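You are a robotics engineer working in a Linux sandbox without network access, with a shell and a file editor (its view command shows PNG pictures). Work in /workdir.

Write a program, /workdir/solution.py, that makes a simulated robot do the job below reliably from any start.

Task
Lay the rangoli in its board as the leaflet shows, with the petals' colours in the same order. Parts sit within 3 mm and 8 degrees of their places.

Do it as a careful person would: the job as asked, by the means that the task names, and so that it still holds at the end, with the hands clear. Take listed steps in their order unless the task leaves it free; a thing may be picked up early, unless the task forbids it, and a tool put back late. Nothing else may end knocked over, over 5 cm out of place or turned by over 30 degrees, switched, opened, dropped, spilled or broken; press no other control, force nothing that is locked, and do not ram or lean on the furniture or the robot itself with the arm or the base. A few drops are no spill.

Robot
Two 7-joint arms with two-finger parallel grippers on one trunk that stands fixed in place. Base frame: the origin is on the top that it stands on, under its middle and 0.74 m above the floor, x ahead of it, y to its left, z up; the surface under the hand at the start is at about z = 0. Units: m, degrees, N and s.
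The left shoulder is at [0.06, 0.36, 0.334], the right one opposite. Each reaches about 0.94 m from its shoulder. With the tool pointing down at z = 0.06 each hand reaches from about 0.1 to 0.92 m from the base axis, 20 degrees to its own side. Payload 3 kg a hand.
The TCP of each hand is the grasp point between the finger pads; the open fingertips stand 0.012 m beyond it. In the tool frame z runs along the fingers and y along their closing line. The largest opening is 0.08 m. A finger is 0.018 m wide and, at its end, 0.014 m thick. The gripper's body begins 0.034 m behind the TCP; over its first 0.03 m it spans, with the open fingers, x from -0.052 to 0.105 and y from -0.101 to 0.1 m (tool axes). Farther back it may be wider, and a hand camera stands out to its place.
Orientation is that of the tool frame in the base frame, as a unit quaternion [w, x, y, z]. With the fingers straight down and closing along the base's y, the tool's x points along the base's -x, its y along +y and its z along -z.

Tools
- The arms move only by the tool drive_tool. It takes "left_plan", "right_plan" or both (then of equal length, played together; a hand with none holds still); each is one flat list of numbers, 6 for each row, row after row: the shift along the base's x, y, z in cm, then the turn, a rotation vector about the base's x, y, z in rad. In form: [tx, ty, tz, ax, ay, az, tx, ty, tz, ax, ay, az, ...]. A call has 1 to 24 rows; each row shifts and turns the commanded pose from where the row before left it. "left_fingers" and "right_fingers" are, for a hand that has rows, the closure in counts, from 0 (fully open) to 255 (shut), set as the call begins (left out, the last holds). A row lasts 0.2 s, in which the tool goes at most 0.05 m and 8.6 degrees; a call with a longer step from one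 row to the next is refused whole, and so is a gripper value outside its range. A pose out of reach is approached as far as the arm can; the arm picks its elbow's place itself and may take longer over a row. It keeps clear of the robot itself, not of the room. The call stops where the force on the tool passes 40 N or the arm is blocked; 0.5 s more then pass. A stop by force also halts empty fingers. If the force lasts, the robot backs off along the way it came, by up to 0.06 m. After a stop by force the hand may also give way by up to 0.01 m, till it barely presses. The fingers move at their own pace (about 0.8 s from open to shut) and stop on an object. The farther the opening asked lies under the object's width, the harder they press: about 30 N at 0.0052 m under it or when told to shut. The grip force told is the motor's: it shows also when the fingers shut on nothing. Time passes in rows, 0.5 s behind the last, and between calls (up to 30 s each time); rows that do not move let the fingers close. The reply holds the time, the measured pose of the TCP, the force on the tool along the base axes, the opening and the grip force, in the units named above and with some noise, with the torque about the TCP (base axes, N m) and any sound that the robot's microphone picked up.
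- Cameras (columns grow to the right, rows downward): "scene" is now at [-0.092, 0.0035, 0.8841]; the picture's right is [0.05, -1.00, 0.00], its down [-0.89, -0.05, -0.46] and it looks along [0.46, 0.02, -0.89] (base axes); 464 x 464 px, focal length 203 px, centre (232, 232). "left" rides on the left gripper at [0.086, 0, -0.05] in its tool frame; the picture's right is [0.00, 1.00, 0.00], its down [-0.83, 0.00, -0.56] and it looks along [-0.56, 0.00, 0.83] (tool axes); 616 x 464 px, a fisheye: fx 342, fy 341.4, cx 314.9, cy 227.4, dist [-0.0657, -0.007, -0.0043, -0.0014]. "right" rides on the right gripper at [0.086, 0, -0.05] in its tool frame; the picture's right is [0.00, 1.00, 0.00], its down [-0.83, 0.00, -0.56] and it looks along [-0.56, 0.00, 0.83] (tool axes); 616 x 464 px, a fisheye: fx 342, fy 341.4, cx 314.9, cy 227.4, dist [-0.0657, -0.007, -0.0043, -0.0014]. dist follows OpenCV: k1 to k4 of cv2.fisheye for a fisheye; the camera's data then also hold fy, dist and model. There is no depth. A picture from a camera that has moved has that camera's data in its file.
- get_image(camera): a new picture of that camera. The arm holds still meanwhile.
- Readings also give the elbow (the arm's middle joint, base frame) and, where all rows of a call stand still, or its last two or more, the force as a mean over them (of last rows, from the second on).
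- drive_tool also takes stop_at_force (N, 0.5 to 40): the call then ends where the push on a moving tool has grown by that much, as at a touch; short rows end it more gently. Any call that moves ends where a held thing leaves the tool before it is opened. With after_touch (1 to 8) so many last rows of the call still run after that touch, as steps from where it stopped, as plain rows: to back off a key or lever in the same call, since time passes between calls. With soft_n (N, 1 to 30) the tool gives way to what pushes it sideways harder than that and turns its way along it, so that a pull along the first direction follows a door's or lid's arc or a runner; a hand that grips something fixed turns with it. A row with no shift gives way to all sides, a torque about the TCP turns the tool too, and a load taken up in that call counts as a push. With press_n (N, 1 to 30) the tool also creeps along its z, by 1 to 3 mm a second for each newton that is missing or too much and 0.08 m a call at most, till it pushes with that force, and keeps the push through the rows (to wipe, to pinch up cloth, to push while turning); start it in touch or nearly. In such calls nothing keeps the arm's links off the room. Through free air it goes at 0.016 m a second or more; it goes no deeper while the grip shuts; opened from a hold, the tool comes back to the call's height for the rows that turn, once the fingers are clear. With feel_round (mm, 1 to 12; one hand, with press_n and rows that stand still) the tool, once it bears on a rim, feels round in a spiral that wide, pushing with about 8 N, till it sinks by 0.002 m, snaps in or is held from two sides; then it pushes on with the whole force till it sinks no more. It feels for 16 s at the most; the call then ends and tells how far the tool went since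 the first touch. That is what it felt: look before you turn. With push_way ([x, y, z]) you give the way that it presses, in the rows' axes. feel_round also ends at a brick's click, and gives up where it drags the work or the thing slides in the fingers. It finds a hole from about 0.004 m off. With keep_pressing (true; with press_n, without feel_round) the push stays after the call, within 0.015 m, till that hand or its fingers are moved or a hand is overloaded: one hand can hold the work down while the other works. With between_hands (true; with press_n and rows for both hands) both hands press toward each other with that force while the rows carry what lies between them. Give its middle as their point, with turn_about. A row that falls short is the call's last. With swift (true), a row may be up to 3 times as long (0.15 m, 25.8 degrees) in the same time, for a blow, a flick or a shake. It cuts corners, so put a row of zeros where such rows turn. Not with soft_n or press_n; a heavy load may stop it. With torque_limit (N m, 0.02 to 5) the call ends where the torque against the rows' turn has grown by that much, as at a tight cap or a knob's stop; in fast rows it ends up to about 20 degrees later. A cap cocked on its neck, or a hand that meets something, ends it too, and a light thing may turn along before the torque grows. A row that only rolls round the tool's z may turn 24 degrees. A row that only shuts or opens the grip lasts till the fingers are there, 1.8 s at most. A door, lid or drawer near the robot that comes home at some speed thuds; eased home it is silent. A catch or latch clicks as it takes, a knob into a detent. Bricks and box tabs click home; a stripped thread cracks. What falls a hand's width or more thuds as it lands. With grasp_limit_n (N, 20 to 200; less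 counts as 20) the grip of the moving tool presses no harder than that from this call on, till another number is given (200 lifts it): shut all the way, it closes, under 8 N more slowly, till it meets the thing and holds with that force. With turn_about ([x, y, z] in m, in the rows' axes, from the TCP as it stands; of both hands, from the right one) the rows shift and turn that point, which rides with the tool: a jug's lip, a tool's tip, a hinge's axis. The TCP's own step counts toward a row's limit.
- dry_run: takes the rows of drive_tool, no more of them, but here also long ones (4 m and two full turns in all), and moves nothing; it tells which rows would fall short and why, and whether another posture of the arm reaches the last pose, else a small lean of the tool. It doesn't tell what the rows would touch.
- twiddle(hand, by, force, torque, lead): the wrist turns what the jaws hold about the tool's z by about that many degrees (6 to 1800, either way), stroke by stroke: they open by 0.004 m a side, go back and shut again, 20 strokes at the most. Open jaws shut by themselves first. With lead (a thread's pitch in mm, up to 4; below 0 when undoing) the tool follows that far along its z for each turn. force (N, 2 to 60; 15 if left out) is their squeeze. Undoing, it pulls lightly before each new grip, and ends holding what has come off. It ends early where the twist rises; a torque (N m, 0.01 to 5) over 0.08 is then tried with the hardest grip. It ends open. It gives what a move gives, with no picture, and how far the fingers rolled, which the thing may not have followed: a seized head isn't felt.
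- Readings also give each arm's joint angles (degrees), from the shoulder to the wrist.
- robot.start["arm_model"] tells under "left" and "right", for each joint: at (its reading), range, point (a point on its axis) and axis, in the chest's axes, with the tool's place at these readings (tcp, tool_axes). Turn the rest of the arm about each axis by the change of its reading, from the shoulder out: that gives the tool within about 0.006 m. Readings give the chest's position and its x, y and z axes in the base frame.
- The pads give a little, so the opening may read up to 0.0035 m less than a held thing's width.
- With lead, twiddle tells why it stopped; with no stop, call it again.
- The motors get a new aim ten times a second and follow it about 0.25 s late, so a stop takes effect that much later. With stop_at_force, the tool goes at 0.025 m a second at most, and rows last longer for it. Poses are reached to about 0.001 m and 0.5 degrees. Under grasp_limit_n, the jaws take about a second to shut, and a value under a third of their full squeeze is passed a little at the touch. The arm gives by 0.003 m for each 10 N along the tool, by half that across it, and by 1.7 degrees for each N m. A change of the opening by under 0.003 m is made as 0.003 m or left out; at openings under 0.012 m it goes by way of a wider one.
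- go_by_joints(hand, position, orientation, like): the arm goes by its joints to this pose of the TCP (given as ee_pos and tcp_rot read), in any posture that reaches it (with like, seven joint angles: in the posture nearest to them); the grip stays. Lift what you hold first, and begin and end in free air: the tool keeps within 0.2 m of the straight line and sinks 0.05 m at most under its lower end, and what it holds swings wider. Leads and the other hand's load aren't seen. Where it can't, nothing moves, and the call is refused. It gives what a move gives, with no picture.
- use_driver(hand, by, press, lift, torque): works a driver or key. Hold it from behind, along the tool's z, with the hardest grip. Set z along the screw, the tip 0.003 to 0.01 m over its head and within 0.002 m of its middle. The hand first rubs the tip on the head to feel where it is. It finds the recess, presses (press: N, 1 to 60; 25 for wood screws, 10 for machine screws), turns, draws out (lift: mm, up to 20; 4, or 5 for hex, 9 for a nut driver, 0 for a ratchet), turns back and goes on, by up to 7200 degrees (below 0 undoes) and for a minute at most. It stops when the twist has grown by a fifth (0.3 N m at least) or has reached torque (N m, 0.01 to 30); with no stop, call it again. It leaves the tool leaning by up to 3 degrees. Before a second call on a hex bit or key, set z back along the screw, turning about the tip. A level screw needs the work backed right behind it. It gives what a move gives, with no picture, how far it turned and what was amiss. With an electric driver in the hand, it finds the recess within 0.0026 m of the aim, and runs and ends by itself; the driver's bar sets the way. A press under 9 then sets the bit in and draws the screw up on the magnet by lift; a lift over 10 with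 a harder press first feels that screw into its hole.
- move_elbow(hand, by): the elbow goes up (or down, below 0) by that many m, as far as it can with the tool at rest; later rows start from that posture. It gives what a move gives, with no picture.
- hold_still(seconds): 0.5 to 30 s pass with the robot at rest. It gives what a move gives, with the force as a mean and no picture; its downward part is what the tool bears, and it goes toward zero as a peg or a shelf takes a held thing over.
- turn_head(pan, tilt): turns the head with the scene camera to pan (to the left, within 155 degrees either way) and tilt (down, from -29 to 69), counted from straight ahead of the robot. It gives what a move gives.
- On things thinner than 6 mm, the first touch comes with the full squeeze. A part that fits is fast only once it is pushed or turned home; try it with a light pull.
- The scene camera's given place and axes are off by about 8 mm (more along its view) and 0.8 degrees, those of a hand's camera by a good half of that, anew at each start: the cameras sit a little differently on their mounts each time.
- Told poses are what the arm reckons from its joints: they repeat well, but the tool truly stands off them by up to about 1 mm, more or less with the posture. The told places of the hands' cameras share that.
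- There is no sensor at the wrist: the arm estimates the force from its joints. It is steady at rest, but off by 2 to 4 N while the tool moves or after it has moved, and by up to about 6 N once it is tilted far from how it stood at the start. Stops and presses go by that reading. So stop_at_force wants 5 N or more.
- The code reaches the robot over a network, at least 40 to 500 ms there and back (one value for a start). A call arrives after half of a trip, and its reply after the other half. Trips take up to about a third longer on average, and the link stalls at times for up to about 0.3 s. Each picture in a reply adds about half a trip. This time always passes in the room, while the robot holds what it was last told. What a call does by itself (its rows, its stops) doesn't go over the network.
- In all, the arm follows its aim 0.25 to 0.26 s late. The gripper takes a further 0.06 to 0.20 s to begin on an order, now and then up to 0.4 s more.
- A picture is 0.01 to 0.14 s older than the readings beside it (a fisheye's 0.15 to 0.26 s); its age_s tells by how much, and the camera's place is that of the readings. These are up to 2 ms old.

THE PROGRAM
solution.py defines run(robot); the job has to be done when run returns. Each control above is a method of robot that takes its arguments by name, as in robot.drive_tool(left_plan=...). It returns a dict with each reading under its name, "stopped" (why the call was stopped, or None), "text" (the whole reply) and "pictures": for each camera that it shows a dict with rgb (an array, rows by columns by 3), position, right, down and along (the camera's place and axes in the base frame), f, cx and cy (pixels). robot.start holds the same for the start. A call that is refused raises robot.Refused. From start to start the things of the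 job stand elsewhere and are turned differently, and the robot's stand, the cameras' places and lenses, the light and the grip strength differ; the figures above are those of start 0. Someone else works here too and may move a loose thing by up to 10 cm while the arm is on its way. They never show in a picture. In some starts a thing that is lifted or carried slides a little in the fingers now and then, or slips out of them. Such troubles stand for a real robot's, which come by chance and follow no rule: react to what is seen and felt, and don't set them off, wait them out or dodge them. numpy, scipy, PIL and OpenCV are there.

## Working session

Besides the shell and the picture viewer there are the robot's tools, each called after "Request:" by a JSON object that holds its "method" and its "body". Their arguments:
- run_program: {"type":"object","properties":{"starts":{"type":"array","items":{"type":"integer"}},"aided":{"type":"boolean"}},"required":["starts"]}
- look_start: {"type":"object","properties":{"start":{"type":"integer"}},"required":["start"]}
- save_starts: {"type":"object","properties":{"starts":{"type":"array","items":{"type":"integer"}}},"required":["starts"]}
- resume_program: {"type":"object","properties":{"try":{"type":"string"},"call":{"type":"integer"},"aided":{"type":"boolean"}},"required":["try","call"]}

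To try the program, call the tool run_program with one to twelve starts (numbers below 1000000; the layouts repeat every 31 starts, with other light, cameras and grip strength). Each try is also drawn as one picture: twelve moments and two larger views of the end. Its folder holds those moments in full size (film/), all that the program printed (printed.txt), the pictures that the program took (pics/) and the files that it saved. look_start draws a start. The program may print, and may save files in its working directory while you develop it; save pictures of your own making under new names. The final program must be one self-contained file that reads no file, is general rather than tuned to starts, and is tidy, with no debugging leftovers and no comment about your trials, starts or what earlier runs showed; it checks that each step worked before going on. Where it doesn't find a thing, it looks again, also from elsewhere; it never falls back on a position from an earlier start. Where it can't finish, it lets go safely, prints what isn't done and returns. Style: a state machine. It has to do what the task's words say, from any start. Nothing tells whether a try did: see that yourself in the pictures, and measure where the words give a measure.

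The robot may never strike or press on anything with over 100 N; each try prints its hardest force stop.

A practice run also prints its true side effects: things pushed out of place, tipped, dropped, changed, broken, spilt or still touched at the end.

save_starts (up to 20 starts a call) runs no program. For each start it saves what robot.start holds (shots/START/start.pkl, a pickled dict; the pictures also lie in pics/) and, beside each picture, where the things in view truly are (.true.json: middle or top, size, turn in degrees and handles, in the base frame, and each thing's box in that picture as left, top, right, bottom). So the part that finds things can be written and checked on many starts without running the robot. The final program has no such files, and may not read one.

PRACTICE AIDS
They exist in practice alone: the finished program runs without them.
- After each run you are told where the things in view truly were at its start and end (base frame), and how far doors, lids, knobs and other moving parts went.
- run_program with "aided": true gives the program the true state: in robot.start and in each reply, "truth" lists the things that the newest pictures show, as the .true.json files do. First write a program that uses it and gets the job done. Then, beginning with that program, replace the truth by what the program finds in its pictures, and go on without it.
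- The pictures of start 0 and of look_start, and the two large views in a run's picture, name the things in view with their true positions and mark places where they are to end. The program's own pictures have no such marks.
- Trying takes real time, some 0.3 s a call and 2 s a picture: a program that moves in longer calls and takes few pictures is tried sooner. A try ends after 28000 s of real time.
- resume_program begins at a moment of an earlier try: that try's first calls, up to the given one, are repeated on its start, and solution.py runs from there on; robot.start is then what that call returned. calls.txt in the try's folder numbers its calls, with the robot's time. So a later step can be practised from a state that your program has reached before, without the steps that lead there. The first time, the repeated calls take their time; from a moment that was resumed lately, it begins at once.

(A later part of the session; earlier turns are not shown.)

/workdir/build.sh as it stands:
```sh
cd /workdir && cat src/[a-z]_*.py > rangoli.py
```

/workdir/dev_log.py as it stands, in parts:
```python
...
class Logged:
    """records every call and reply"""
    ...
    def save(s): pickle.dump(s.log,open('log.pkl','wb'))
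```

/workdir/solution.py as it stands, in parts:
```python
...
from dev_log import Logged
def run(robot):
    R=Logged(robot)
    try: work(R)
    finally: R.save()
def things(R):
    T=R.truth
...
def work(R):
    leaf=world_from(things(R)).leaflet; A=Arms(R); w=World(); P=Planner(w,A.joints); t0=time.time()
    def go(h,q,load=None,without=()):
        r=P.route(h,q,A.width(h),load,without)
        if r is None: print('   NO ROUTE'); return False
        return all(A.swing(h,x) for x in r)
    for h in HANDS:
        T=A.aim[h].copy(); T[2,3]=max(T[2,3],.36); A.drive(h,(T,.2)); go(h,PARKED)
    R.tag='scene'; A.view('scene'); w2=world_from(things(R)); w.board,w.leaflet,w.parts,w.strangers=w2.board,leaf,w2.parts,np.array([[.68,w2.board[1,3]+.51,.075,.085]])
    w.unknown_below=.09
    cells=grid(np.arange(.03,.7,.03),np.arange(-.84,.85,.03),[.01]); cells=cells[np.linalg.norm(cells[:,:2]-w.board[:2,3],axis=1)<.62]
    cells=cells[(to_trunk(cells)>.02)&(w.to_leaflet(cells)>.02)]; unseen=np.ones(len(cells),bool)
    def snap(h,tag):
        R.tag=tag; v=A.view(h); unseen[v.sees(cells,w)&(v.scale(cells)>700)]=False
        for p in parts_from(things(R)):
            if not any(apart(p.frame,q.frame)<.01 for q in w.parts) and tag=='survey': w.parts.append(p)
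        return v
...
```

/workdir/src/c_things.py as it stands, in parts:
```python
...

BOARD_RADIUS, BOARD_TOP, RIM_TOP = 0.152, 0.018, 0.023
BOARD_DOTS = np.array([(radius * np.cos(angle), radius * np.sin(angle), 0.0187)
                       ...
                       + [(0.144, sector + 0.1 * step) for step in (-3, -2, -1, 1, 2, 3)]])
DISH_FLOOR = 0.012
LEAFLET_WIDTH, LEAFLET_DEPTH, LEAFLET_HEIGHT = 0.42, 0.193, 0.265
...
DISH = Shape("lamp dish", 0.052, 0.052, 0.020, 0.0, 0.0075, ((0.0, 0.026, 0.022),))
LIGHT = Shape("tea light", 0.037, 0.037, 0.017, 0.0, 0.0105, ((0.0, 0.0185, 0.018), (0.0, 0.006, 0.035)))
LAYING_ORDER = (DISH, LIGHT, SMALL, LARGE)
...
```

Request:
{"method": "run_program", "body": {"starts": [0], "aided": true}}

```text
start 0: the program ran to its end; ended at 432 s after 238 calls; force stops 0; side effects: none; picture: runs/010_start0/film.png
truly, at the start (base frame, m): rangoli board middle [0.365, -0.065, 0.012], turned -95.0 degrees; small yellow petal middle [0.438, -0.357, 0.01], turned -117.0 degrees; small green petal middle [0.156, -0.155, 0.01], turned -101.0 degrees; small yellow petal middle [0.432, -0.264, 0.01], turned 160.0 degrees; small green petal middle [0.337, -0.263, 0.01], turned 175.0 degrees; small yellow petal middle [0.617, -0.347, 0.01], turned -23.0 degrees; small green petal middle [0.36, -0.323, 0.01], turned 167.0 degrees; large pink petal middle [0.198, 0.229, 0.01], turned -11.0 degrees; large orange petal middle [0.602, 0.323, 0.01], turned -125.0 degrees; large blue petal middle [0.337, 0.205, 0.01], turned -101.0 degrees; large pink petal middle [0.29, 0.356, 0.01], turned 23.0 degrees; large orange petal middle [0.487, 0.345, 0.01], turned -119.0 degrees; large blue petal middle [0.465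, 0.236, 0.01], turned -86.0 degrees; lamp dish middle [0.344, -0.405, 0.01], turned -164.0 degrees; tea light middle [0.511, -0.306, 0.017], turned -152.0 degrees; leaflet middle [0.659, 0.032, 0.133], turned -89.0 degrees
truly, at the end (base frame, m): rangoli board middle [0.365, -0.065, 0.012], turned -95.0 degrees; small yellow petal middle [0.361, -0.124, 0.027], turned -95.0 degrees; small green petal middle [0.413, -0.098, 0.027], turned -35.0 degrees; small yellow petal middle [0.316, -0.03, 0.027], turned 146.0 degrees; small green petal middle [0.311, -0.091, 0.027], turned -155.0 degrees; small yellow petal middle [0.418, -0.04, 0.027], turned 25.0 degrees; small green petal middle [0.37, -0.006, 0.027], turned 85.0 degrees; large pink petal middle [0.32, 0.03, 0.027], turned 116.0 degrees; large orange petal middle [0.602, 0.323, 0.01], turned -125.0 degrees; large blue petal middle [0.426, 0.023, 0.027], turned 55.0 degrees; large pink petal middle [0.41, -0.16, 0.027], turned -65.0 degrees; large orange petal middle [0.26, -0.056, 0.027], turned 175.0 degrees; large blue petal middle [0.305, -0.151, 0.027], turned -124.0 degrees; lamp dish middle [0.365, -0.065, 0.027], turned -125.0 degrees; tea light middle [0.366, -0.065, 0.048], turned -110.0 degrees
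.7  1.1 -1. ] 0
123 green small petal [ 0.337 -0.263] left green small petal at -150 degrees tilt 0 [67. 44. -1. 94.  1. 42. 60.] 215
   w 0.0228 err [ 0.  -0.5 -0.4] inhand [ 0.5 -0.5  0.1] 0 down True [-0.1 -0.1 -0.4] [-0.2 -0.2 -0.4] [-2.4, 1.3, -0.5] end [-0.1 -0.9 -1. ] 0
137 green small petal [ 0.36  -0.323] left green small petal at 90 degrees tilt 0 [67. 55. -1. 72.  1. 52. 53.] 233
   w 0.0228 err [ 0.   0.2 -0.6] inhand [-0.1 -0.4  0.5] 0 down True [0.2 0.2 0.1] [ 0.3  0.1 -0.3] [-0.9, -0.2, 0.3] end [-0.2 -0.3 -1. ] 0
151 blue large petal [0.465 0.236] left blue large petal at -120 degrees tilt 0 [ 17.  13.  -1. 152.   1.  16. -70.] 255
   w 0.0367 err [ 0.  -0.8 -0.4] inhand [1.1 0.7 0.3] 1 down True [-0.1 -0.2 -0.4] [-0.1 -0.3  0.1] [-2.0, -0.4, -0.3] end [ 0.5  0.4 -1. ] 1
166 orange large petal [0.487 0.345] left orange large petal at -180 degrees tilt 0 [   2.   14.   -1.  150.    1.   17. -119.] 279
   w 0.0367 err [ 0.  -0.4 -0.1] inhand [-0.3  0.1  0.1] 0 down True [ 0.1 -0.2  0.5] [-0.1  0.1  0.2] [-0.4, -1.0, 0.4] end [ 0.1 -0.2 -1. ] 0
183 blue large petal [0.337 0.205] right blue large petal at 60 degrees tilt 0 [ 64.  37.  -0. 107.   0.  36. -15.] 304
   posture off by 8 [ -8.   0.  -0. 114.  -0.  66. -32.] [-15.8, 0.4, 7.9, 114.0, -0.5, 65.6, -31.8]
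   w 0.0367 err [-0.1 -0.  -1. ] inhand [0.4 0.5 1. ] 0 down True [-0.1  0.3 -0.2] [-0.1  0.3  0.2] [-0.6, -1.0, -0.8] end [ 0.5  1.6 -1. ] 0
199 pink large petal [0.29  0.356] right pink large petal at -60 degrees tilt 0 [  43.   66.   46.   71.  -48.   62. -110.] 331
   REFUSED go_by_joints right [0.282 0.352 0.07 ] [  43.   66.   46.   71.  -48.   62. -110.] it found no way there; nothing moved
200 pink large petal [0.29  0.356] right pink large petal at 120 degrees tilt 0 [ 43.  66.  46.  71. -48.  62.  70.] 332
   REFUSED go_by_joints right [0.282 0.352 0.07 ] [ 43.  66.  46.  71. -48.  62.  70.] it found no way there; nothing moved
201 pink large petal [0.198 0.229] right pink large petal at 120 degrees tilt 15 [ 52.  36.  24. 114.   2.  35.  81.] 333
   w 0.0367 err [-0.6  0.1 -0.6] inhand [-0.2  1.   0.6] 1 down True [-0.3 -0.4 -0.7] [-0.3 -0.7  0.1] [-0.3, -4.0, 1.6] end [-0.4 -0.6 -1. ] 1
215 pink large petal [0.29  0.356] right pink large petal at -60 degrees tilt 15 [  53.   68.   32.   55.  -19.   73. -126.] 358
   w 0.0367 err [ 0.1 -0.2 -0.9] inhand [0.5 1.2 1. ] 0 down True [ 0.2 -0.2 -0.1] [-0.3  0.3 -0.4] [-0.3, -0.3, -1.3] end [ 0.4  0.6 -1. ] 0
STUCK
clock 431.6 390
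```

```bash
cd /workdir && head -c 3000 runs/010_start0/printed.txt
```

```text
left lookouts 87 unseen 211 765 28
right lookouts 87 unseen 4 765 54
parts 14
32 red lamp dish [ 0.344 -0.405] right red lamp dish in the middle tilt 15 [-14.   1.   6. 166.  -6.  28.  -4.] 57
   STOPPED drive_tool stopped in row 8 (right hand): the force on the tool changed by as much as was asked; the commanded pose now lies on the row's line, as far along as the tool got
   w 0.0514 err [-0.5 -0.3 -0.8] inhand [0.7 0.2 0.2] -120 down False [-0.7  0.1 -0.5] [0.3 0.2 1.8] [-1.0, -3.0, 1.2] end [ 0.  0. -1.] -120
46 white tea light [ 0.511 -0.306] right white tea light in the middle tilt 0 [  6.  15.   0. 146.  -0.  19.   9.] 84
   w 0.0346 err [ 0.1 -0.3 -0.6] inhand [0.6 0.9 1.2] -105 down True [ 0.1 -0.5 -0.3] [0.4 0.1 0.2] [0.8, -0.3, 1.2] end [1. 0. 1.] -105
60 yellow small petal [ 0.617 -0.347] right yellow small petal at 30 degrees tilt 0 [  2.  26.  -1. 126.   1.  27.  24.] 108
   w 0.0228 err [ 0.2 -0.2 -0.5] inhand [-0.3 -0.   0.5] 0 down True [0.5 0.2 0.5] [-0.3 -0.2  0.4] [-0.5, -0.3, 0.1] end [-0.9 -0.1 -1. ] 0
76 yellow small petal [ 0.432 -0.264] right yellow small petal at 150 degrees tilt 0 [ 16.   9.  -2. 158.   1.  13.  33.] 136
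   w 0.0228 err [-0.1 -0.3  0. ] inhand [ 0.2  0.5 -0.3] 1 down True [0.  0.1 0.3] [-0.3 -0.2  0. ] [-1.2, -0.9, -1.3] end [-0.3  0.9 -1. ] 1
91 yellow small petal [ 0.438 -0.357] right yellow small petal at -90 degrees tilt 0 [  4.   9.  -2. 159.   2.  12. -63.] 162
   w 0.0228 err [ 0.1  0.  -0.4] inhand [ 0.4 -0.1  0.6] 0 down True [ 0.2  0.1 -0.4] [ 0.   0.3 -0.2] [0.0, -2.3, 0.8] end [ 1.2  0.3 -1. ] 0
107 green small petal [ 0.156 -0.155] left green small petal at -30 degrees tilt 0 [ 78.  23.   1. 133.  -1.  24. -21.] 191
   STOPPED drive_tool stopped in row 8 (left hand): the force on the tool changed by as much as was asked; the commanded pose now lies on the row's line, as far along as the tool got
   w 0.0226 err [ 0.3  0.1 -0.1] inhand [-0.1 -1.4 -0.3] 0 down False [ 0.8 -0.3 -0.1] [0.4 0.5 1.5] [-0.7, 1.5, -0.9] end [-0.7  1.1 -1. ] 0
123 green small petal [ 0.337 -0.263] left green small petal at -150 degrees tilt 0 [67. 44. -1. 94.  1. 42. 60.] 215
   w 0.0228 err [ 0.  -0.5 -0.4] inhand [ 0.5 -0.5  0.1] 0 down True [-0.1 -0.1 -0.4] [-0.2 -0.2 -0.4] [-2.4, 1.3, -0.5] end [-0.1 -0.9 -1. ] 0
137 green small petal [ 0.36  -0.323] left green small petal at 90 degrees tilt 0 [67. 55. -1. 72.  1. 52. 53.] 233
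   w 0.0228 err [ 0.   0.2 -0.6] inhand [-0.1 -0.4  0.5] 0 down True [0.2 0.2 0.1] [ 0.3  0.1 -0.3] [-0.9, -0.2, 0.3] end [-0.2 -0.3 -1. ] 0
151 blue large petal [0.465 0.236] left blue large petal at -120 degrees tilt 0 [ 17.  13.  -1. 152.   1.  16. -70.] 255
   w 0.0367 err [ 0.  -0.8 -0.4] inhand [1.1 0.7 0.3] 1 down True [-0.1 -0.2 -0.4] [-0.1 -0.3  0.1] [-2.0, -0.4, -0.3] end [ 0.5  0.4 -1. ] 1
166 orange large petal [0.487 0.345] left orange large petal at -180 degrees tilt 0 [   2.   14.   -1.  150.    1.   17. -119.] 279
   w 0.0367 err [ 0.  -0.4 -0.1] inhand [-0.3  0.1  0.1] 0 d
```

View /workdir/runs/010_start0/film.png

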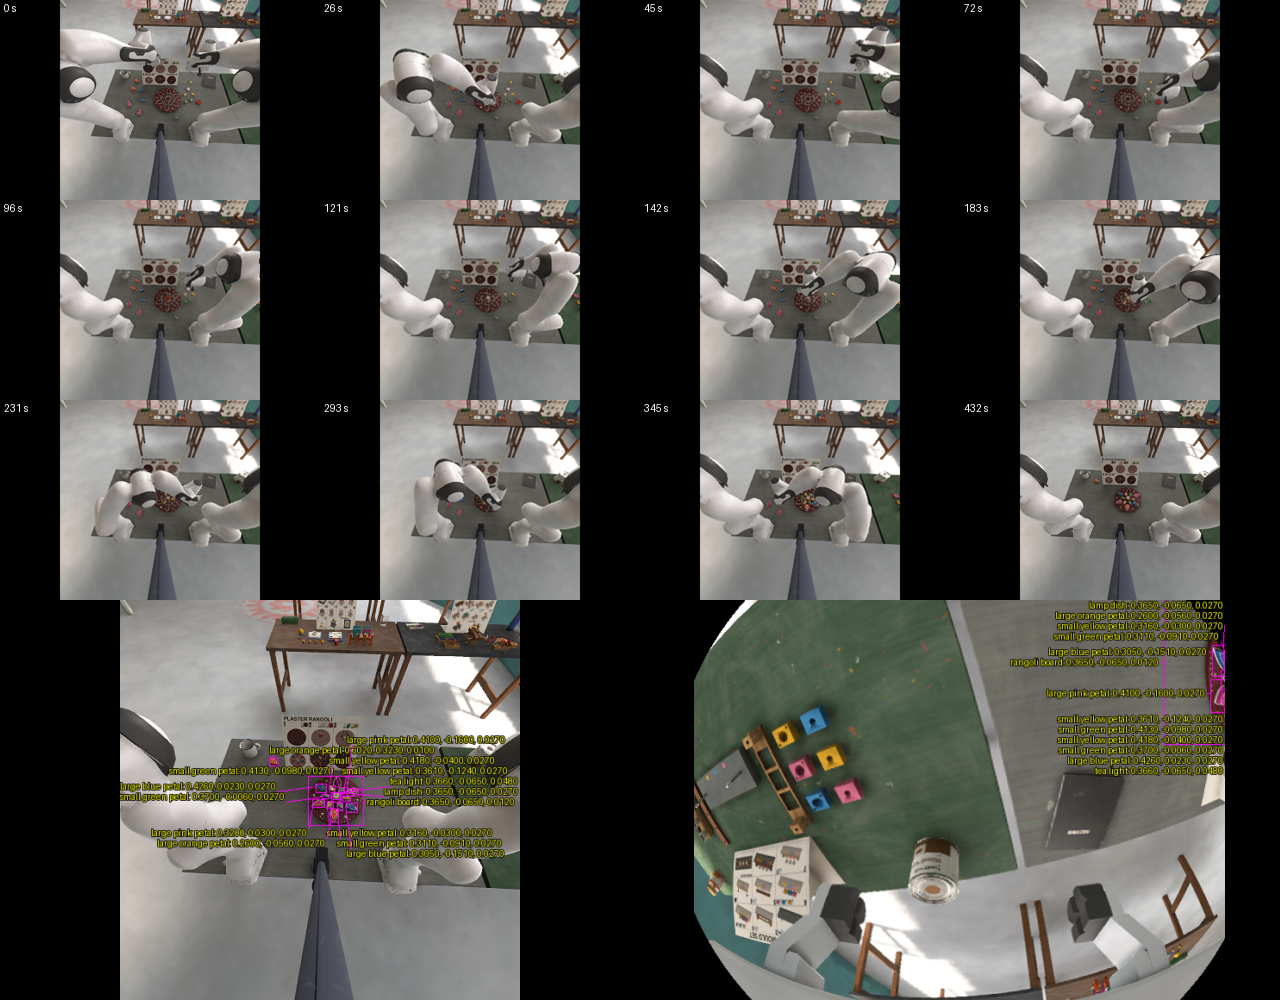

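```bash
cd /workdir && sed -i 's/BOARD_TOP, RIM_TOP = 0.152, 0.018, 0.023/BOARD_TOP, RIM_TOP = 0.152, 0.017, 0.023/; s/DISH_FLOOR = 0.012/DISH_FLOOR = 0.014/; s/0.037, 0.037, 0.017, 0.0, 0.0105/0.036, 0.036, 0.017, 0.0, 0.0092/' src/c_things.py && sed -i 's/+.51,.075,.085/+.53,.055,.085/' solution.py && sh build.sh && python - <<'EOF'
s=open('/workdir/solution.py').read()
s=s.replace("def run(robot):\n    R=Logged(robot)\n    try: work(R)\n    finally: R.save()","def run(robot):\n    R=Logged(robot); import contextlib\n    with open('out.txt','w') as f, contextlib.redirect_stdout(f):\n        try: work(R)\n        finally: R.save()")
open('/workdir/solution.py','w').write(s)
EOF
```

```text
(no output)
```

Request:
{"method": "run_program", "body": {"starts": [4,18,25,11,1,28], "aided": true}}

```text
start 4: the program ran to its end; ended at 259 s after 144 calls; force stops 0; side effects: petal small is still touched; picture: runs/011_start4/film.png
truly, at the start (base frame, m): rangoli board middle [0.324, -0.114, 0.012], turned -89.0 degrees; small yellow petal middle [0.327, -0.374, 0.01], turned -133.0 degrees; small green petal middle [0.473, -0.467, 0.01], turned 128.0 degrees; small yellow petal middle [0.237, -0.435, 0.01], turned -9.0 degrees; small green petal middle [0.135, -0.484, 0.01], turned -97.0 degrees; small yellow petal middle [0.363, -0.313, 0.01], turned -160.0 degrees; small green petal middle [0.417, -0.403, 0.01], turned 32.0 degrees; large pink petal middle [0.356, 0.105, 0.01], turned -40.0 degrees; large orange petal middle [0.269, 0.169, 0.01], turned 121.0 degrees; large blue petal middle [0.161, 0.148, 0.01], turned 50.0 degrees; large pink petal middle [0.464, 0.319, 0.01], turned 161.0 degrees; large orange petal middle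 [0.244, 0.281, 0.01], turned -149.0 degrees; large blue petal middle [0.545, 0.2, 0.01], turned -34.0 degrees; lamp dish middle [0.46, -0.334, 0.01], turned -99.0 degrees; tea light middle [0.123, -0.25, 0.017], turned -113.0 degrees; leaflet middle [0.626, -0.137, 0.133], turned -90.0 degrees
truly, at the end (base frame, m): rangoli board middle [0.324, -0.114, 0.012], turned -89.0 degrees; small yellow petal middle [0.374, -0.083, 0.027], turned 33.0 degrees; small green petal middle [0.323, -0.055, 0.027], turned 94.0 degrees; small yellow petal middle [0.238, -0.435, 0.06], turned -8.0 degrees; small green petal middle [0.135, -0.484, 0.01], turned -97.0 degrees; small yellow petal middle [0.326, -0.173, 0.027], turned -92.0 degrees; small green petal middle [0.377, -0.143, 0.027], turned -28.0 degrees; large pink petal middle [0.356, 0.105, 0.01], turned -40.0 degrees; large orange petal middle [0.269, 0.169, 0.01], turned 121.0 degrees; large blue petal middle [0.161, 0.148, 0.01], turned 50.0 degrees; large pink petal middle [0.464, 0.319, 0.01], turned 161.0 degrees; large orange petal middle [0.244, 0.281, 0.01], turned -149.0 degrees; large blue petal middle [0.545, 0.2, 0.01], turned -34.0 degrees; lamp dish middle [0.325, -0.114, 0.027], turned -44.0 degrees; tea light middle [0.123, -0.25, 0.017], turned -113.0 degrees; notebook middle [0.61, -0.64, 0.007], turned -107.0 degrees

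start 18: the program ran to its end; ended at 96 s after 56 calls; force stops 0; side effects: rangoli light is still touched; picture: runs/011_start18/film.png
truly, at the start (base frame, m): rangoli board middle [0.326, -0.22, 0.012], turned 90.0 degrees; small yellow petal middle [0.104, -0.569, 0.01], turned 105.0 degrees; small green petal middle [0.336, -0.524, 0.01], turned -126.0 degrees; small yellow petal middle [0.282, -0.516, 0.01], turned 94.0 degrees; small green petal middle [0.227, -0.566, 0.01], turned -128.0 degrees; small yellow petal middle [0.435, -0.534, 0.01], turned -86.0 degrees; small green petal middle [0.404, -0.415, 0.01], turned -35.0 degrees; large pink petal middle [0.542, 0.155, 0.01], turned -65.0 degrees; large orange petal middle [0.14, 0.008, 0.01], turned 66.0 degrees; large blue petal middle [0.123, 0.166, 0.01], turned 135.0 degrees; large pink petal middle [0.302, 0.057, 0.01], turned 129.0 degrees; large orange petal middle [0.47, 0.097, 0.01], turned 92.0 degrees; large blue petal middle [0.504, 0.0, 0.01], turned -18.0 degrees; lamp dish middle [0.567, -0.571, 0.01], turned 144.0 degrees; tea light middle [0.529, -0.648, 0.017], turned 3.0 degrees; leaflet middle [0.67, -0.205, 0.133], turned -94.0 degrees
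truly, at the end (base frame, m): rangoli board middle [0.326, -0.22, 0.012], turned 90.0 degrees; small green petal middle [0.336, -0.524, 0.01], turned -126.0 degrees; small yellow petal middle [0.282, -0.516, 0.01], turned 94.0 degrees; small green petal middle [0.227, -0.566, 0.01], turned -128.0 degrees; small yellow petal middle [0.435, -0.534, 0.01], turned -86.0 degrees; small green petal middle [0.404, -0.415, 0.01], turned -35.0 degrees; large pink petal middle [0.542, 0.155, 0.01], turned -65.0 degrees; large orange petal middle [0.14, 0.008, 0.01], turned 66.0 degrees; large blue petal middle [0.123, 0.166, 0.01], turned 135.0 degrees; large pink petal middle [0.302, 0.057, 0.01], turned 129.0 degrees; large orange petal middle [0.47, 0.097, 0.01], turned 92.0 degrees; large blue petal middle [0.504, 0.0, 0.01], turned -18.0 degrees; lamp dish middle [0.327, -0.22, 0.027], turned -163.0 degrees; tea light middle [0.519, -0.454, 0.081], turned -30.0 degrees; leaflet middle [0.67, -0.205, 0.133], turned -94.0 degrees; notebook middle [0.66, -0.79, 0.007], turned -107.0 degrees

start 25: the program ran to its end; ended at 238 s after 141 calls; force stops 0; side effects: petal small is still touched; picture: runs/011_start25/film.png
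truly, at the start (base frame, m): rangoli board middle [0.329, 0.249, 0.012], turned 88.0 degrees; small yellow petal middle [0.27, -0.083, 0.01], turned 112.0 degrees; small green petal middle [0.561, -0.043, 0.01], turned 112.0 degrees; small yellow petal middle [0.197, 0.048, 0.01], turned -21.0 degrees; small green petal middle [0.462, 0.018, 0.01], turned -30.0 degrees; small yellow petal middle [0.429, -0.195, 0.01], turned -62.0 degrees; small green petal middle [0.488, -0.159, 0.01], turned -41.0 degrees; large pink petal middle [0.408, 0.482, 0.01], turned 167.0 degrees; large orange petal middle [0.289, 0.506, 0.01], turned 80.0 degrees; large blue petal middle [0.153, 0.74, 0.01], turned 93.0 degrees; large pink petal middle [0.483, 0.637, 0.01], turned 161.0 degrees; large orange petal middle [0.22, 0.487, 0.01], turned -96.0 degrees; large blue petal middle [0.264, 0.659, 0.01], turned -111.0 degrees; lamp dish middle [0.369, -0.098, 0.01], turned 37.0 degrees; tea light middle [0.177, -0.017, 0.017], turned -21.0 degrees; leaflet middle [0.633, 0.332, 0.133], turned -88.0 degrees
truly, at the end (base frame, m): rangoli board middle [0.329, 0.249, 0.012], turned 88.0 degrees; small yellow petal middle [0.269, -0.084, 0.059], turned 112.0 degrees; small green petal middle [0.276, 0.222, 0.027], turned -153.0 degrees; small yellow petal middle [0.326, 0.189, 0.027], turned -92.0 degrees; small green petal middle [0.379, 0.218, 0.027], turned -32.0 degrees; small yellow petal middle [0.381, 0.277, 0.027], turned 30.0 degrees; small green petal middle [0.331, 0.308, 0.027], turned 89.0 degrees; large pink petal middle [0.408, 0.482, 0.01], turned 167.0 degrees; large orange petal middle [0.289, 0.506, 0.01], turned 80.0 degrees; large blue petal middle [0.153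, 0.74, 0.01], turned 93.0 degrees; large pink petal middle [0.483, 0.637, 0.01], turned 161.0 degrees; large orange petal middle [0.22, 0.487, 0.01], turned -96.0 degrees; large blue petal middle [0.264, 0.659, 0.01], turned -111.0 degrees; lamp dish middle [0.329, 0.249, 0.027], turned 58.0 degrees; tea light middle [0.329, 0.249, 0.048], turned -32.0 degrees; notebook middle [0.66, -0.29, 0.007], turned -107.0 degrees

start 11: the program ran to its end; ended at 555 s after 284 calls; force stops 0; side effects: none; picture: runs/011_start11/film.png
truly, at the start (base frame, m): rangoli board middle [0.385, -0.065, 0.012], turned -88.0 degrees; small yellow petal middle [0.098, -0.243, 0.01], turned -162.0 degrees; small green petal middle [0.265, -0.37, 0.01], turned 21.0 degrees; small yellow petal middle [0.62, -0.325, 0.01], turned -106.0 degrees; small green petal middle [0.431, -0.434, 0.01], turned -61.0 degrees; small yellow petal middle [0.344, -0.31, 0.01], turned -119.0 degrees; small green petal middle [0.267, -0.273, 0.01], turned 138.0 degrees; large pink petal middle [0.515, 0.2, 0.01], turned -46.0 degrees; large orange petal middle [0.288, 0.354, 0.01], turned -76.0 degrees; large blue petal middle [0.289, 0.235, 0.01], turned 64.0 degrees; large pink petal middle [0.206, 0.304, 0.01], turned -133.0 degrees; large orange petal middle [0.192, 0.163, 0.01], turned -177.0 degrees; large blue petal middle [0.117, 0.006, 0.01], turned 85.0 degrees; lamp dish middle [0.459, -0.304, 0.01], turned 99.0 degrees; tea light middle [0.436, -0.506, 0.017], turned 39.0 degrees; leaflet middle [0.674, -0.046, 0.133], turned -88.0 degrees
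truly, at the end (base frame, m): rangoli board middle [0.385, -0.065, 0.012], turned -88.0 degrees; small yellow petal middle [0.098, -0.243, 0.01], turned -162.0 degrees; small green petal middle [0.383, -0.005, 0.027], turned 92.0 degrees; small yellow petal middle [0.436, -0.033, 0.027], turned 32.0 degrees; small green petal middle [0.438, -0.093, 0.027], turned -30.0 degrees; small yellow petal middle [0.387, -0.124, 0.027], turned -88.0 degrees; small green petal middle [0.335, -0.097, 0.027], turned -148.0 degrees; large pink petal middle [0.441, -0.155, 0.027], turned -58.0 degrees; large orange petal middle [0.28, -0.069, 0.027], turned -177.0 degrees; large blue petal middle [0.435, 0.028, 0.027], turned 62.0 degrees; large pink petal middle [0.309, 0.261, 0.01], turned -133.0 degrees; large orange petal middle [0.492, -0.061, 0.027], turned 3.0 degrees; large blue petal middle [0.336, -0.157, 0.027], turned -119.0 degrees; lamp dish middle [0.386, -0.065, 0.027], turned 138.0 degrees; tea light middle [0.385, -0.065, 0.048], turned 107.0 degrees

start 1: the program ran to its end; ended at 106 s after 64 calls; force stops 0; side effects: rangoli light is still touched; picture: runs/011_start1/film.png
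truly, at the start (base frame, m): rangoli board middle [0.313, 0.28, 0.012], turned -174.0 degrees; small yellow petal middle [0.513, 0.235, 0.01], turned -111.0 degrees; small green petal middle [0.286, 0.081, 0.01], turned -173.0 degrees; small yellow petal middle [0.316, -0.01, 0.01], turned 130.0 degrees; small green petal middle [0.086, 0.176, 0.01], turned -81.0 degrees; small yellow petal middle [0.601, -0.047, 0.01], turned 153.0 degrees; small green petal middle [0.245, -0.188, 0.01], turned 26.0 degrees; large pink petal middle [0.481, 0.605, 0.01], turned -169.0 degrees; large orange petal middle [0.269, 0.753, 0.01], turned 150.0 degrees; large blue petal middle [0.405, 0.728, 0.01], turned 38.0 degrees; large pink petal middle [0.371, 0.582, 0.01], turned -123.0 degrees; large blue petal middle [0.285, 0.576, 0.01], turned -78.0 degrees; lamp dish middle [0.387, -0.06, 0.01], turned -96.0 degrees; tea light middle [0.093, 0.037, 0.017], turned -80.0 degrees; leaflet middle [0.669, 0.25, 0.133], turned -90.0 degrees
truly, at the end (base frame, m): rangoli board middle [0.313, 0.28, 0.012], turned -174.0 degrees; small yellow petal middle [0.513, 0.235, 0.01], turned -111.0 degrees; small green petal middle [0.286, 0.081, 0.01], turned -173.0 degrees; small yellow petal middle [0.316, -0.01, 0.01], turned 130.0 degrees; small green petal middle [0.086, 0.176, 0.01], turned -81.0 degrees; small yellow petal middle [0.601, -0.047, 0.01], turned 153.0 degrees; small green petal middle [0.245, -0.188, 0.01], turned 26.0 degrees; large pink petal middle [0.481, 0.605, 0.01], turned -169.0 degrees; large orange petal middle [0.269, 0.753, 0.01], turned 150.0 degrees; large blue petal middle [0.405, 0.728, 0.01], turned 38.0 degrees; large pink petal middle [0.371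, 0.582, 0.01], turned -123.0 degrees; large orange petal middle [0.084, 0.475, 0.01], turned -155.0 degrees; large blue petal middle [0.285, 0.576, 0.01], turned -78.0 degrees; lamp dish middle [0.313, 0.28, 0.027], turned -70.0 degrees; tea light middle [0.19, 0.06, 0.066], turned -50.0 degrees

start 28: the program ran to its end; ended at 73 s after 38 calls; force stops 0; side effects: rangoli dish is still touched; picture: runs/011_start28/film.png
truly, at the start (base frame, m): rangoli board middle [0.345, -0.088, 0.012], turned -102.0 degrees; small yellow petal middle [0.29, -0.457, 0.01], turned -80.0 degrees; small green petal middle [0.094, -0.214, 0.01], turned 110.0 degrees; small yellow petal middle [0.407, -0.451, 0.01], turned 132.0 degrees; small green petal middle [0.363, -0.324, 0.01], turned -117.0 degrees; small yellow petal middle [0.218, -0.313, 0.01], turned 145.0 degrees; small green petal middle [0.414, -0.345, 0.01], turned 84.0 degrees; large pink petal middle [0.603, 0.208, 0.01], turned -5.0 degrees; large orange petal middle [0.307, 0.248, 0.01], turned 29.0 degrees; large blue petal middle [0.459, 0.15, 0.01], turned 171.0 degrees; large pink petal middle [0.437, 0.381, 0.01], turned -35.0 degrees; large orange petal middle [0.347, 0.459, 0.01], turned 166.0 degrees; large blue petal middle [0.077, 0.117, 0.01], turned 5.0 degrees; lamp dish middle [0.186, -0.469, 0.01], turned 115.0 degrees; tea light middle [0.485, -0.413, 0.017], turned -158.0 degrees; leaflet middle [0.653, -0.051, 0.133], turned -94.0 degrees
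truly, at the end (base frame, m): rangoli board middle [0.345, -0.088, 0.012], turned -102.0 degrees; small yellow petal middle [0.29, -0.457, 0.01], turned -80.0 degrees; small green petal middle [0.094, -0.214, 0.01], turned 110.0 degrees; small yellow petal middle [0.407, -0.451, 0.01], turned 132.0 degrees; small green petal middle [0.363, -0.324, 0.01], turned -117.0 degrees; small yellow petal middle [0.218, -0.313, 0.01], turned 145.0 degrees; small green petal middle [0.414, -0.345, 0.01], turned 84.0 degrees; large pink petal middle [0.603, 0.208, 0.01], turned -5.0 degrees; large orange petal middle [0.307, 0.248, 0.01], turned 29.0 degrees; large blue petal middle [0.459, 0.15, 0.01], turned 171.0 degrees; large pink petal middle [0.437, 0.381, 0.01], turned -35.0 degrees; large orange petal middle [0.347, 0.459, 0.01], turned 166.0 degrees; large blue petal middle [0.077, 0.117, 0.01], turned 5.0 degrees; lamp dish middle [0.186, -0.469, 0.061], turned 115.0 degrees; tea light middle [0.485, -0.413, 0.017], turned -158.0 degrees
```

```bash
cd /workdir; for d in runs/01[1-6]*; do echo "== $d"; grep -v "down True" $d/out.txt | sed 's/the force on the tool changed.*/FORCE/; s/  */ /g' | cut -c1-190; done
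```

```text
== runs/011_start1
no board view left 0.34
left lookouts 84 unseen 138 771 22
 REFUSED go_by_joints right [0.287 0.281 0.178] [ 73. 31. -2. 98. -5. 48. -114.] it found no way there; nothing moved
no board view right 0.25
 REFUSED go_by_joints right [0.256 0.278 0.149] [ 65. 33. 9. 100. -7. 48. 58.] it found no way there; nothing moved
no board view right 0.22
right lookouts 89 unseen 8 771 41
parts 14
29 red lamp dish [ 0.387 -0.06 ] right red lamp dish in the middle tilt 0 [ 44. 15. -1. 147. 1. 18. -72.] 42
43 white tea light [0.093 0.037] right None tilt 28 [ 76. 19. 7. 137. 5. 52. -171.] 66
57 white tea light [0.19 0.06] right white tea light in the middle tilt 0 [ 72. 14. 0. 148. -0. 17. -177.] 87
 REFUSED go_by_joints right [0.313 0.28 0.113] [ 67. 40. 1. 94. -1. 46. -177.] it found no way there; nothing moved
 carry failed
== runs/011_start11
left lookouts 88 unseen 193 761 30
 posture off by 10 [ 32. 1. -14. 146. 15. 14. -22.] [21.7, 1.4, -3.9, 145.7, 13.9, 13.7, -22.2]
right lookouts 86 unseen 4 761 53
parts 14
34 red lamp dish [ 0.459 -0.304] right red lamp dish in the middle tilt 0 [ 9. 11. -1. 155. 1. 14. -76.] 55
48 white tea light [ 0.436 -0.506] right white tea light in the middle tilt 0 [-18. 11. -2. 155. 2. 15. -76.] 77
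62 green small petal [ 0.431 -0.434] right green small petal at -30 degrees tilt 0 [ -9. 8. -2. 160. 1. 12. -130.] 98
 posture off by 9 [ 13. 3. 7. 144. -3. 32. -102.] [22.6, 3.2, -2.5, 144.4, -1.5, 32.5, -102.7]
79 yellow small petal [ 0.344 -0.31 ] left yellow small petal at -90 degrees tilt 0 [ 67. 50. -0. 82. 0. 48. -53.] 124
95 green small petal [ 0.267 -0.273] left green small petal at -150 degrees tilt 0 [71. 41. 1. 98. -1. 40. 30.] 148
111 yellow small petal [ 0.62 -0.325] right yellow small petal at 30 degrees tilt 15 [-25. 30. 26. 127. 5. 22. -81.] 173
130 green small petal [ 0.265 -0.37 ] left green small petal at 90 degrees tilt 15 [ 44. 67. 44. 68. -30. 57. -76.] 202
146 yellow small petal [ 0.098 -0.243] left None tilt 28 [ 40. 41. 41. 125. -0. 10. -68.] 228
 REFUSED go_by_joints left [ 0.109 -0.239 0.068] [ 40. 41. 41. 125. -0. 10. -68.] it found no way there; nothing moved
147 yellow small petal [ 0.098 -0.243] left None tilt 28 [ 65. 33. 20. 122. 48. 17. -102.] 229
 REFUSED go_by_joints left [ 0.109 -0.239 0.068] [ 65. 33. 20. 122. 48. 17. -102.] it found no way there; nothing moved
148 yellow small petal [ 0.098 -0.243] left None tilt 28 [ 102. 33. -18. 118. 74. 32. -115.] 231
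 REFUSED go_by_joints left [ 0.109 -0.239 0.068] [ 102. 33. -18. 118. 74. 32. -115.] it found no way there; nothing moved
150 yellow small petal [ 0.098 -0.243] left None tilt 28 [ 21. 58. 55. 120. -55. 20. -29.] 234
 REFUSED go_by_joints left [ 0.109 -0.239 0.068] [ 21. 58. 55. 120. -55. 20. -29.] it found no way there; nothing moved
151 yellow small petal [ 0.098 -0.243] left None tilt 28 [-140. -41. -139. 125. -0. 10. -68.] 236
 NO ROUTE
151 yellow small petal [ 0.098 -0.243] left None tilt 28 [-159. -58. -125. 120. -55. 20. -29.] 249
 NO ROUTE
151 yellow small petal [ 0.098 -0.243] left None tilt 28 [-115. -33. -160. 122. 48. 17. -102.] 263
 NO ROUTE
151 pink large petal [0.515 0.2 ] left pink large petal at -60 degrees tilt 0 [ 19. 18. 0. 142. -0. 20. -27.] 276
 posture off by 9 [-13. -1. 0. 114. -0. 67. -28.] [-3.9, -0.9, -8.6, 113.7, -0.6, 67.4, -27.8]
169 blue large petal [0.289 0.235] right blue large petal at 60 degrees tilt 0 [ 68. 36. 1. 109. -2. 35. 6.] 316
185 orange large petal [0.192 0.163] right orange large petal at 0 degrees tilt 0 [ 75. 25. 0. 128. -0. 26. -108.] 338
 STOPPED drive_tool stopped in row 3 (right hand): the held thing left the tool; the commanded pose is now the measured one
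 LOST at lift
194 orange large petal [0.195 0.165] right orange large petal at 0 degrees tilt 0 [ 73. 26. 1. 128. -1. 27. -104.] 351
208 orange large petal [0.288 0.354] right orange large petal at -180 degrees tilt 0 [ 41. 74. 56. 65. -59. 68. -9.] 368
 REFUSED go_by_joints right [0.286 0.363 0.07 ] [ 41. 74. 56. 65. -59. 68. -9.] it found no way there; nothing moved
210 orange large petal [0.288 0.354] right orange large petal at -180 degrees tilt 0 [ 41. 74. 56. 65. -59. 68. -189.] 370
 REFUSED go_by_joints right [0.286 0.363 0.07 ] [ 41. 74. 56. 65. -59. 68. -189.] it found no way there; nothing moved
211 orange large petal [0.288 0.354] right orange large petal at -180 degrees tilt 15 [ 60. 52. 14. 84. -4. 32. -33.] 370
 posture off by 10 [103. 3. -56. 162. -55. 10. 99.] [92.8, 2.1, -45.9, 161.7, -55.8, 11.2, 99.5]
 STOPPED drive_tool stopped in row 7 (right hand): FORCE
 w 0.0365 err [ 0.9 -0.4 0.1] inhand [ 0.5 1.1 -0.7] 1 down False [ 0. -0.3 0.1] [ 0.6 -0.2 4.5] [2.2, -0.2, 0.9] end [ 0.4 -0.3 0. ] 1
227 blue large petal [0.117 0.006] left None tilt 15 [ 63. 8. 17. 158. 34. 22. -138.] 394
242 blue large petal [ 0.169 -0.119] left blue large petal at -120 degrees tilt 0 [100. 22. -20. 137. 18. 23. 105.] 412
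258 pink large petal [0.206 0.304] right None tilt 15 [ 34. 71. 60. 80. -48. 70. -106.] 439
 REFUSED go_by_joints right [0.214 0.312 0.068] [ 34. 71. 60. 80. -48. 70. -106.] it found no way there; nothing moved
261 pink large petal [0.206 0.304] right None tilt 15 [ 58. 43. 20. 102. 1. 30. -66.] 443
 REFUSED go_by_joints right [0.206 0.304 0.068] [ 58. 43. 20. 102. 1. 30. -66.] it found no way there; nothing moved
262 pink large petal [0.206 0.304] right None tilt 15 [ 32. 57. 48. 99. -42. 38. -40.] 445
clock 555.1 475
== runs/011_start18
left lookouts 89 unseen 227 777 25
 posture off by 10 [-22. -4. 0. 131. 0. 53. 0.] [-31.6, -3.6, 9.5, 130.9, 0.8, 52.6, -0.5]
right lookouts 85 unseen 7 777 49
parts 14
32 red lamp dish [ 0.567 -0.571] right red lamp dish in the middle tilt 15 [-22. 31. -1. 115. 0. 49. -2.] 51
47 white tea light [ 0.529 -0.648] right white tea light in the middle tilt 0 [-32. 26. 0. 127. -0. 27. -4.] 73
 REFUSED go_by_joints right [ 0.326 -0.22 0.113] [-19. 17. 54. 144. 150. -29. 2.] it found no way there; nothing moved
 carry failed
== runs/011_start25
left lookouts 84 unseen 145 767 28
right lookouts 89 unseen 2 767 52
parts 14
34 red lamp dish [ 0.369 -0.098] right red lamp dish in the middle tilt 0 [ 41. 11. -1. 155. 0. 14. 63.] 54
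48 white tea light [ 0.177 -0.017] right white tea light in the middle tilt 0 [ 73. 6. -2. 162. 1. 11. 46.] 76
62 green small petal [0.462 0.018] right green small petal at -30 degrees tilt 0 [ 44. 26. -0. 127. 0. 27. 74.] 97
76 green small petal [ 0.561 -0.043] right green small petal at -150 degrees tilt 0 [ 33. 31. -1. 118. 1. 31. 99.] 117
92 yellow small petal [0.197 0.048] right yellow small petal at -90 degrees tilt 0 [ 72. 14. -0. 150. 0. 16. -87.] 139
106 green small petal [ 0.488 -0.159] right green small petal at 90 degrees tilt 0 [ 27. 18. -1. 142. 1. 20. 66.] 160
 STOPPED drive_tool stopped in row 8 (right hand): FORCE
 w 0.0224 err [-0.1 -0.2 -0.2] inhand [-0.7 0.8 0.1] 1 down False [-0.1 0. 0.2] [ 0.8 -0.6 2.9] [-1.0, -1.5, 0.3] end [-0.1 -0.5 0. ] 1
120 yellow small petal [ 0.429 -0.195] right yellow small petal at 30 degrees tilt 0 [ 24. 11. 0. 155. -0. 14. -93.] 183
134 yellow small petal [ 0.27 -0.083] right yellow small petal at 150 degrees tilt 0 [ 52. 5. -0. 165. 0. 10. -60.] 205
 REFUSED go_by_joints right [0.283 0.278 0.1 ] [ 70. 39. 1. 97. -1. 44. -76.] it found no way there; nothing moved
 carry failed
== runs/011_start28
left lookouts 88 unseen 216 754 27
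right lookouts 86 unseen 11 754 47
parts 14
30 red lamp dish [ 0.186 -0.469] right red lamp dish in the middle tilt 15 [-30. 14. 11. 160. 152. -22. -2.] 48
 REFUSED go_by_joints right [ 0.451 -0.32 0.072] [ 2. 11. 11. 154. 76. 9. -85.] it found no way there; nothing moved
 carry failed
== runs/011_start4
 posture off by 18 [-14. -2. 3. 108. -1. 73. -4.] [4.2, -1.7, -15.3, 108.5, -1.1, 72.9, -3.5]
left lookouts 87 unseen 211 744 25
 posture off by 11 [ 12. -3. -1. 143. -2. 35. 12.] [22.4, -2.8, -11.9, 142.7, -2.2, 35.2, 12.2]
right lookouts 86 unseen 7 744 42
parts 14
30 red lamp dish [ 0.46 -0.334] right red lamp dish in the middle tilt 0 [ 5. 11. -1. 155. 1. 14. 42.] 44
 moved
34 red lamp dish [ 0.474 -0.407] right red lamp dish in the middle tilt 0 [ -4. 12. -2. 152. 1. 15. 62.] 52
 posture off by 16 [ 47. -0. -4. 163. -0. 17. 57.] [31.1, 0.0, 12.0, 163.2, 0.4, 16.8, 56.8]
53 white tea light [ 0.123 -0.25 ] left None tilt 28 [ 72. 34. 11. 130. 0. -10. -14.] 80
 REFUSED go_by_joints left [ 0.123 -0.245 0.07 ] [ 72. 34. 11. 130. 0. -10. -14.] it found no way there; nothing moved
56 white tea light [ 0.123 -0.25 ] left None tilt 28 [ 70. 35. 4. 122. -64. -8. 45.] 88
 REFUSED go_by_joints left [ 0.123 -0.245 0.07 ] [ 70. 35. 4. 122. -64. -8. 45.] it found no way there; nothing moved
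57 white tea light [ 0.123 -0.25 ] left None tilt 28 [ 76. 35. 17. 122. 65. -8. -72.] 94
 REFUSED go_by_joints left [ 0.123 -0.245 0.07 ] [ 76. 35. 17. 122. 65. -8. -72.] it found no way there; nothing moved
59 white tea light [ 0.123 -0.25 ] left None tilt 28 [ 39. 44. 37. 118. -93. 11. 60.] 101
 REFUSED go_by_joints left [ 0.123 -0.245 0.07 ] [ 39. 44. 37. 118. -93. 11. 60.] it found no way there; nothing moved
60 white tea light [ 0.123 -0.25 ] left None tilt 28 [ 87. 40. -16. 107. -111. -19. 101.] 108
 REFUSED go_by_joints left [ 0.123 -0.245 0.07 ] [ 87. 40. -16. 107. -111. -19. 101.] it found no way there; nothing moved
62 white tea light [ 0.123 -0.25 ] left None tilt 28 [ 15. 67. 64. 120. -107. 37. 53.] 119
 REFUSED go_by_joints left [ 0.123 -0.245 0.07 ] [ 15. 67. 64. 120. -107. 37. 53.] it found no way there; nothing moved
STUCK
64 yellow small petal [ 0.363 -0.313] left yellow small petal at -90 degrees tilt 0 [ 65. 53. 0. 77. -0. 50. -94.] 126
 STOPPED drive_tool stopped in row 8 (left hand): FORCE
 w 0.0224 err [ 0.1 -0. 0. ] inhand [-1. 0.9 -0.6] -3 down False [ 0.3 -0.3 -0.2] [1.2 0.6 2.4] [0.7, 1.4, 1.3] end [1. 0.5 0. ] -3
79 yellow small petal [ 0.327 -0.374] left yellow small petal at 30 degrees tilt 0 [ 65. 63. 8. 58. -8. 59. -60.] 148
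 REFUSED go_by_joints left [ 0.33 -0.37 0.07] [ 65. 63. 8. 58. -8. 59. -60.] it found no way there; nothing moved
83 green small petal [ 0.473 -0.467] right green small petal at 90 degrees tilt 0 [ -16. 14. 1. 150. -1. 16. -142.] 154
 STOPPED drive_tool stopped in row 8 (right hand): FORCE
 w 0.0228 err [ 0.4 -0.2 -0.6] inhand [-1.3 -0.6 1. ] 3 down False [-0. 0.1 -0.2] [ 0.8 -0.8 3.6] [0.9, 0.2, 0.4] end [ 0. -0.5 0. ] 3
99 green small petal [ 0.417 -0.403] right green small petal at -30 degrees tilt 0 [ -4. 6. -3. 163. 2. 11. -40.] 177
115 yellow small petal [ 0.327 -0.374] left yellow small petal at 30 degrees tilt 0 [ 46. 74. 48. 55. -50. 68. -46.] 200
 STOPPED drive_tool stopped in row 7 (left hand): FORCE
 w 0.0224 err [ 0.2 0.7 -0.5] inhand [-0. 0.4 0.4] 2 down False [ 0.1 -0.8 -0.1] [ 0.1 -0.9 3.7] [-0.2, 1.1, 0.8] end [-1. 0.4 0. ] 2
136 yellow small petal [ 0.237 -0.435] right None tilt 15 [-50. 21. 37. 155. 150. -27. 26.] 235
 posture off by 12 [-54. 3. 18. 136. 75. 25. -10.] [-42.9, 2.9, 6.7, 136.1, 75.6, 25.8, -10.3]
 REFUSED go_by_joints right [ 0.383 -0.479 0.1 ] [ -34. 2. 14. 156. -5. 37. -186.] it found no way there; nothing moved
 carry failed
```

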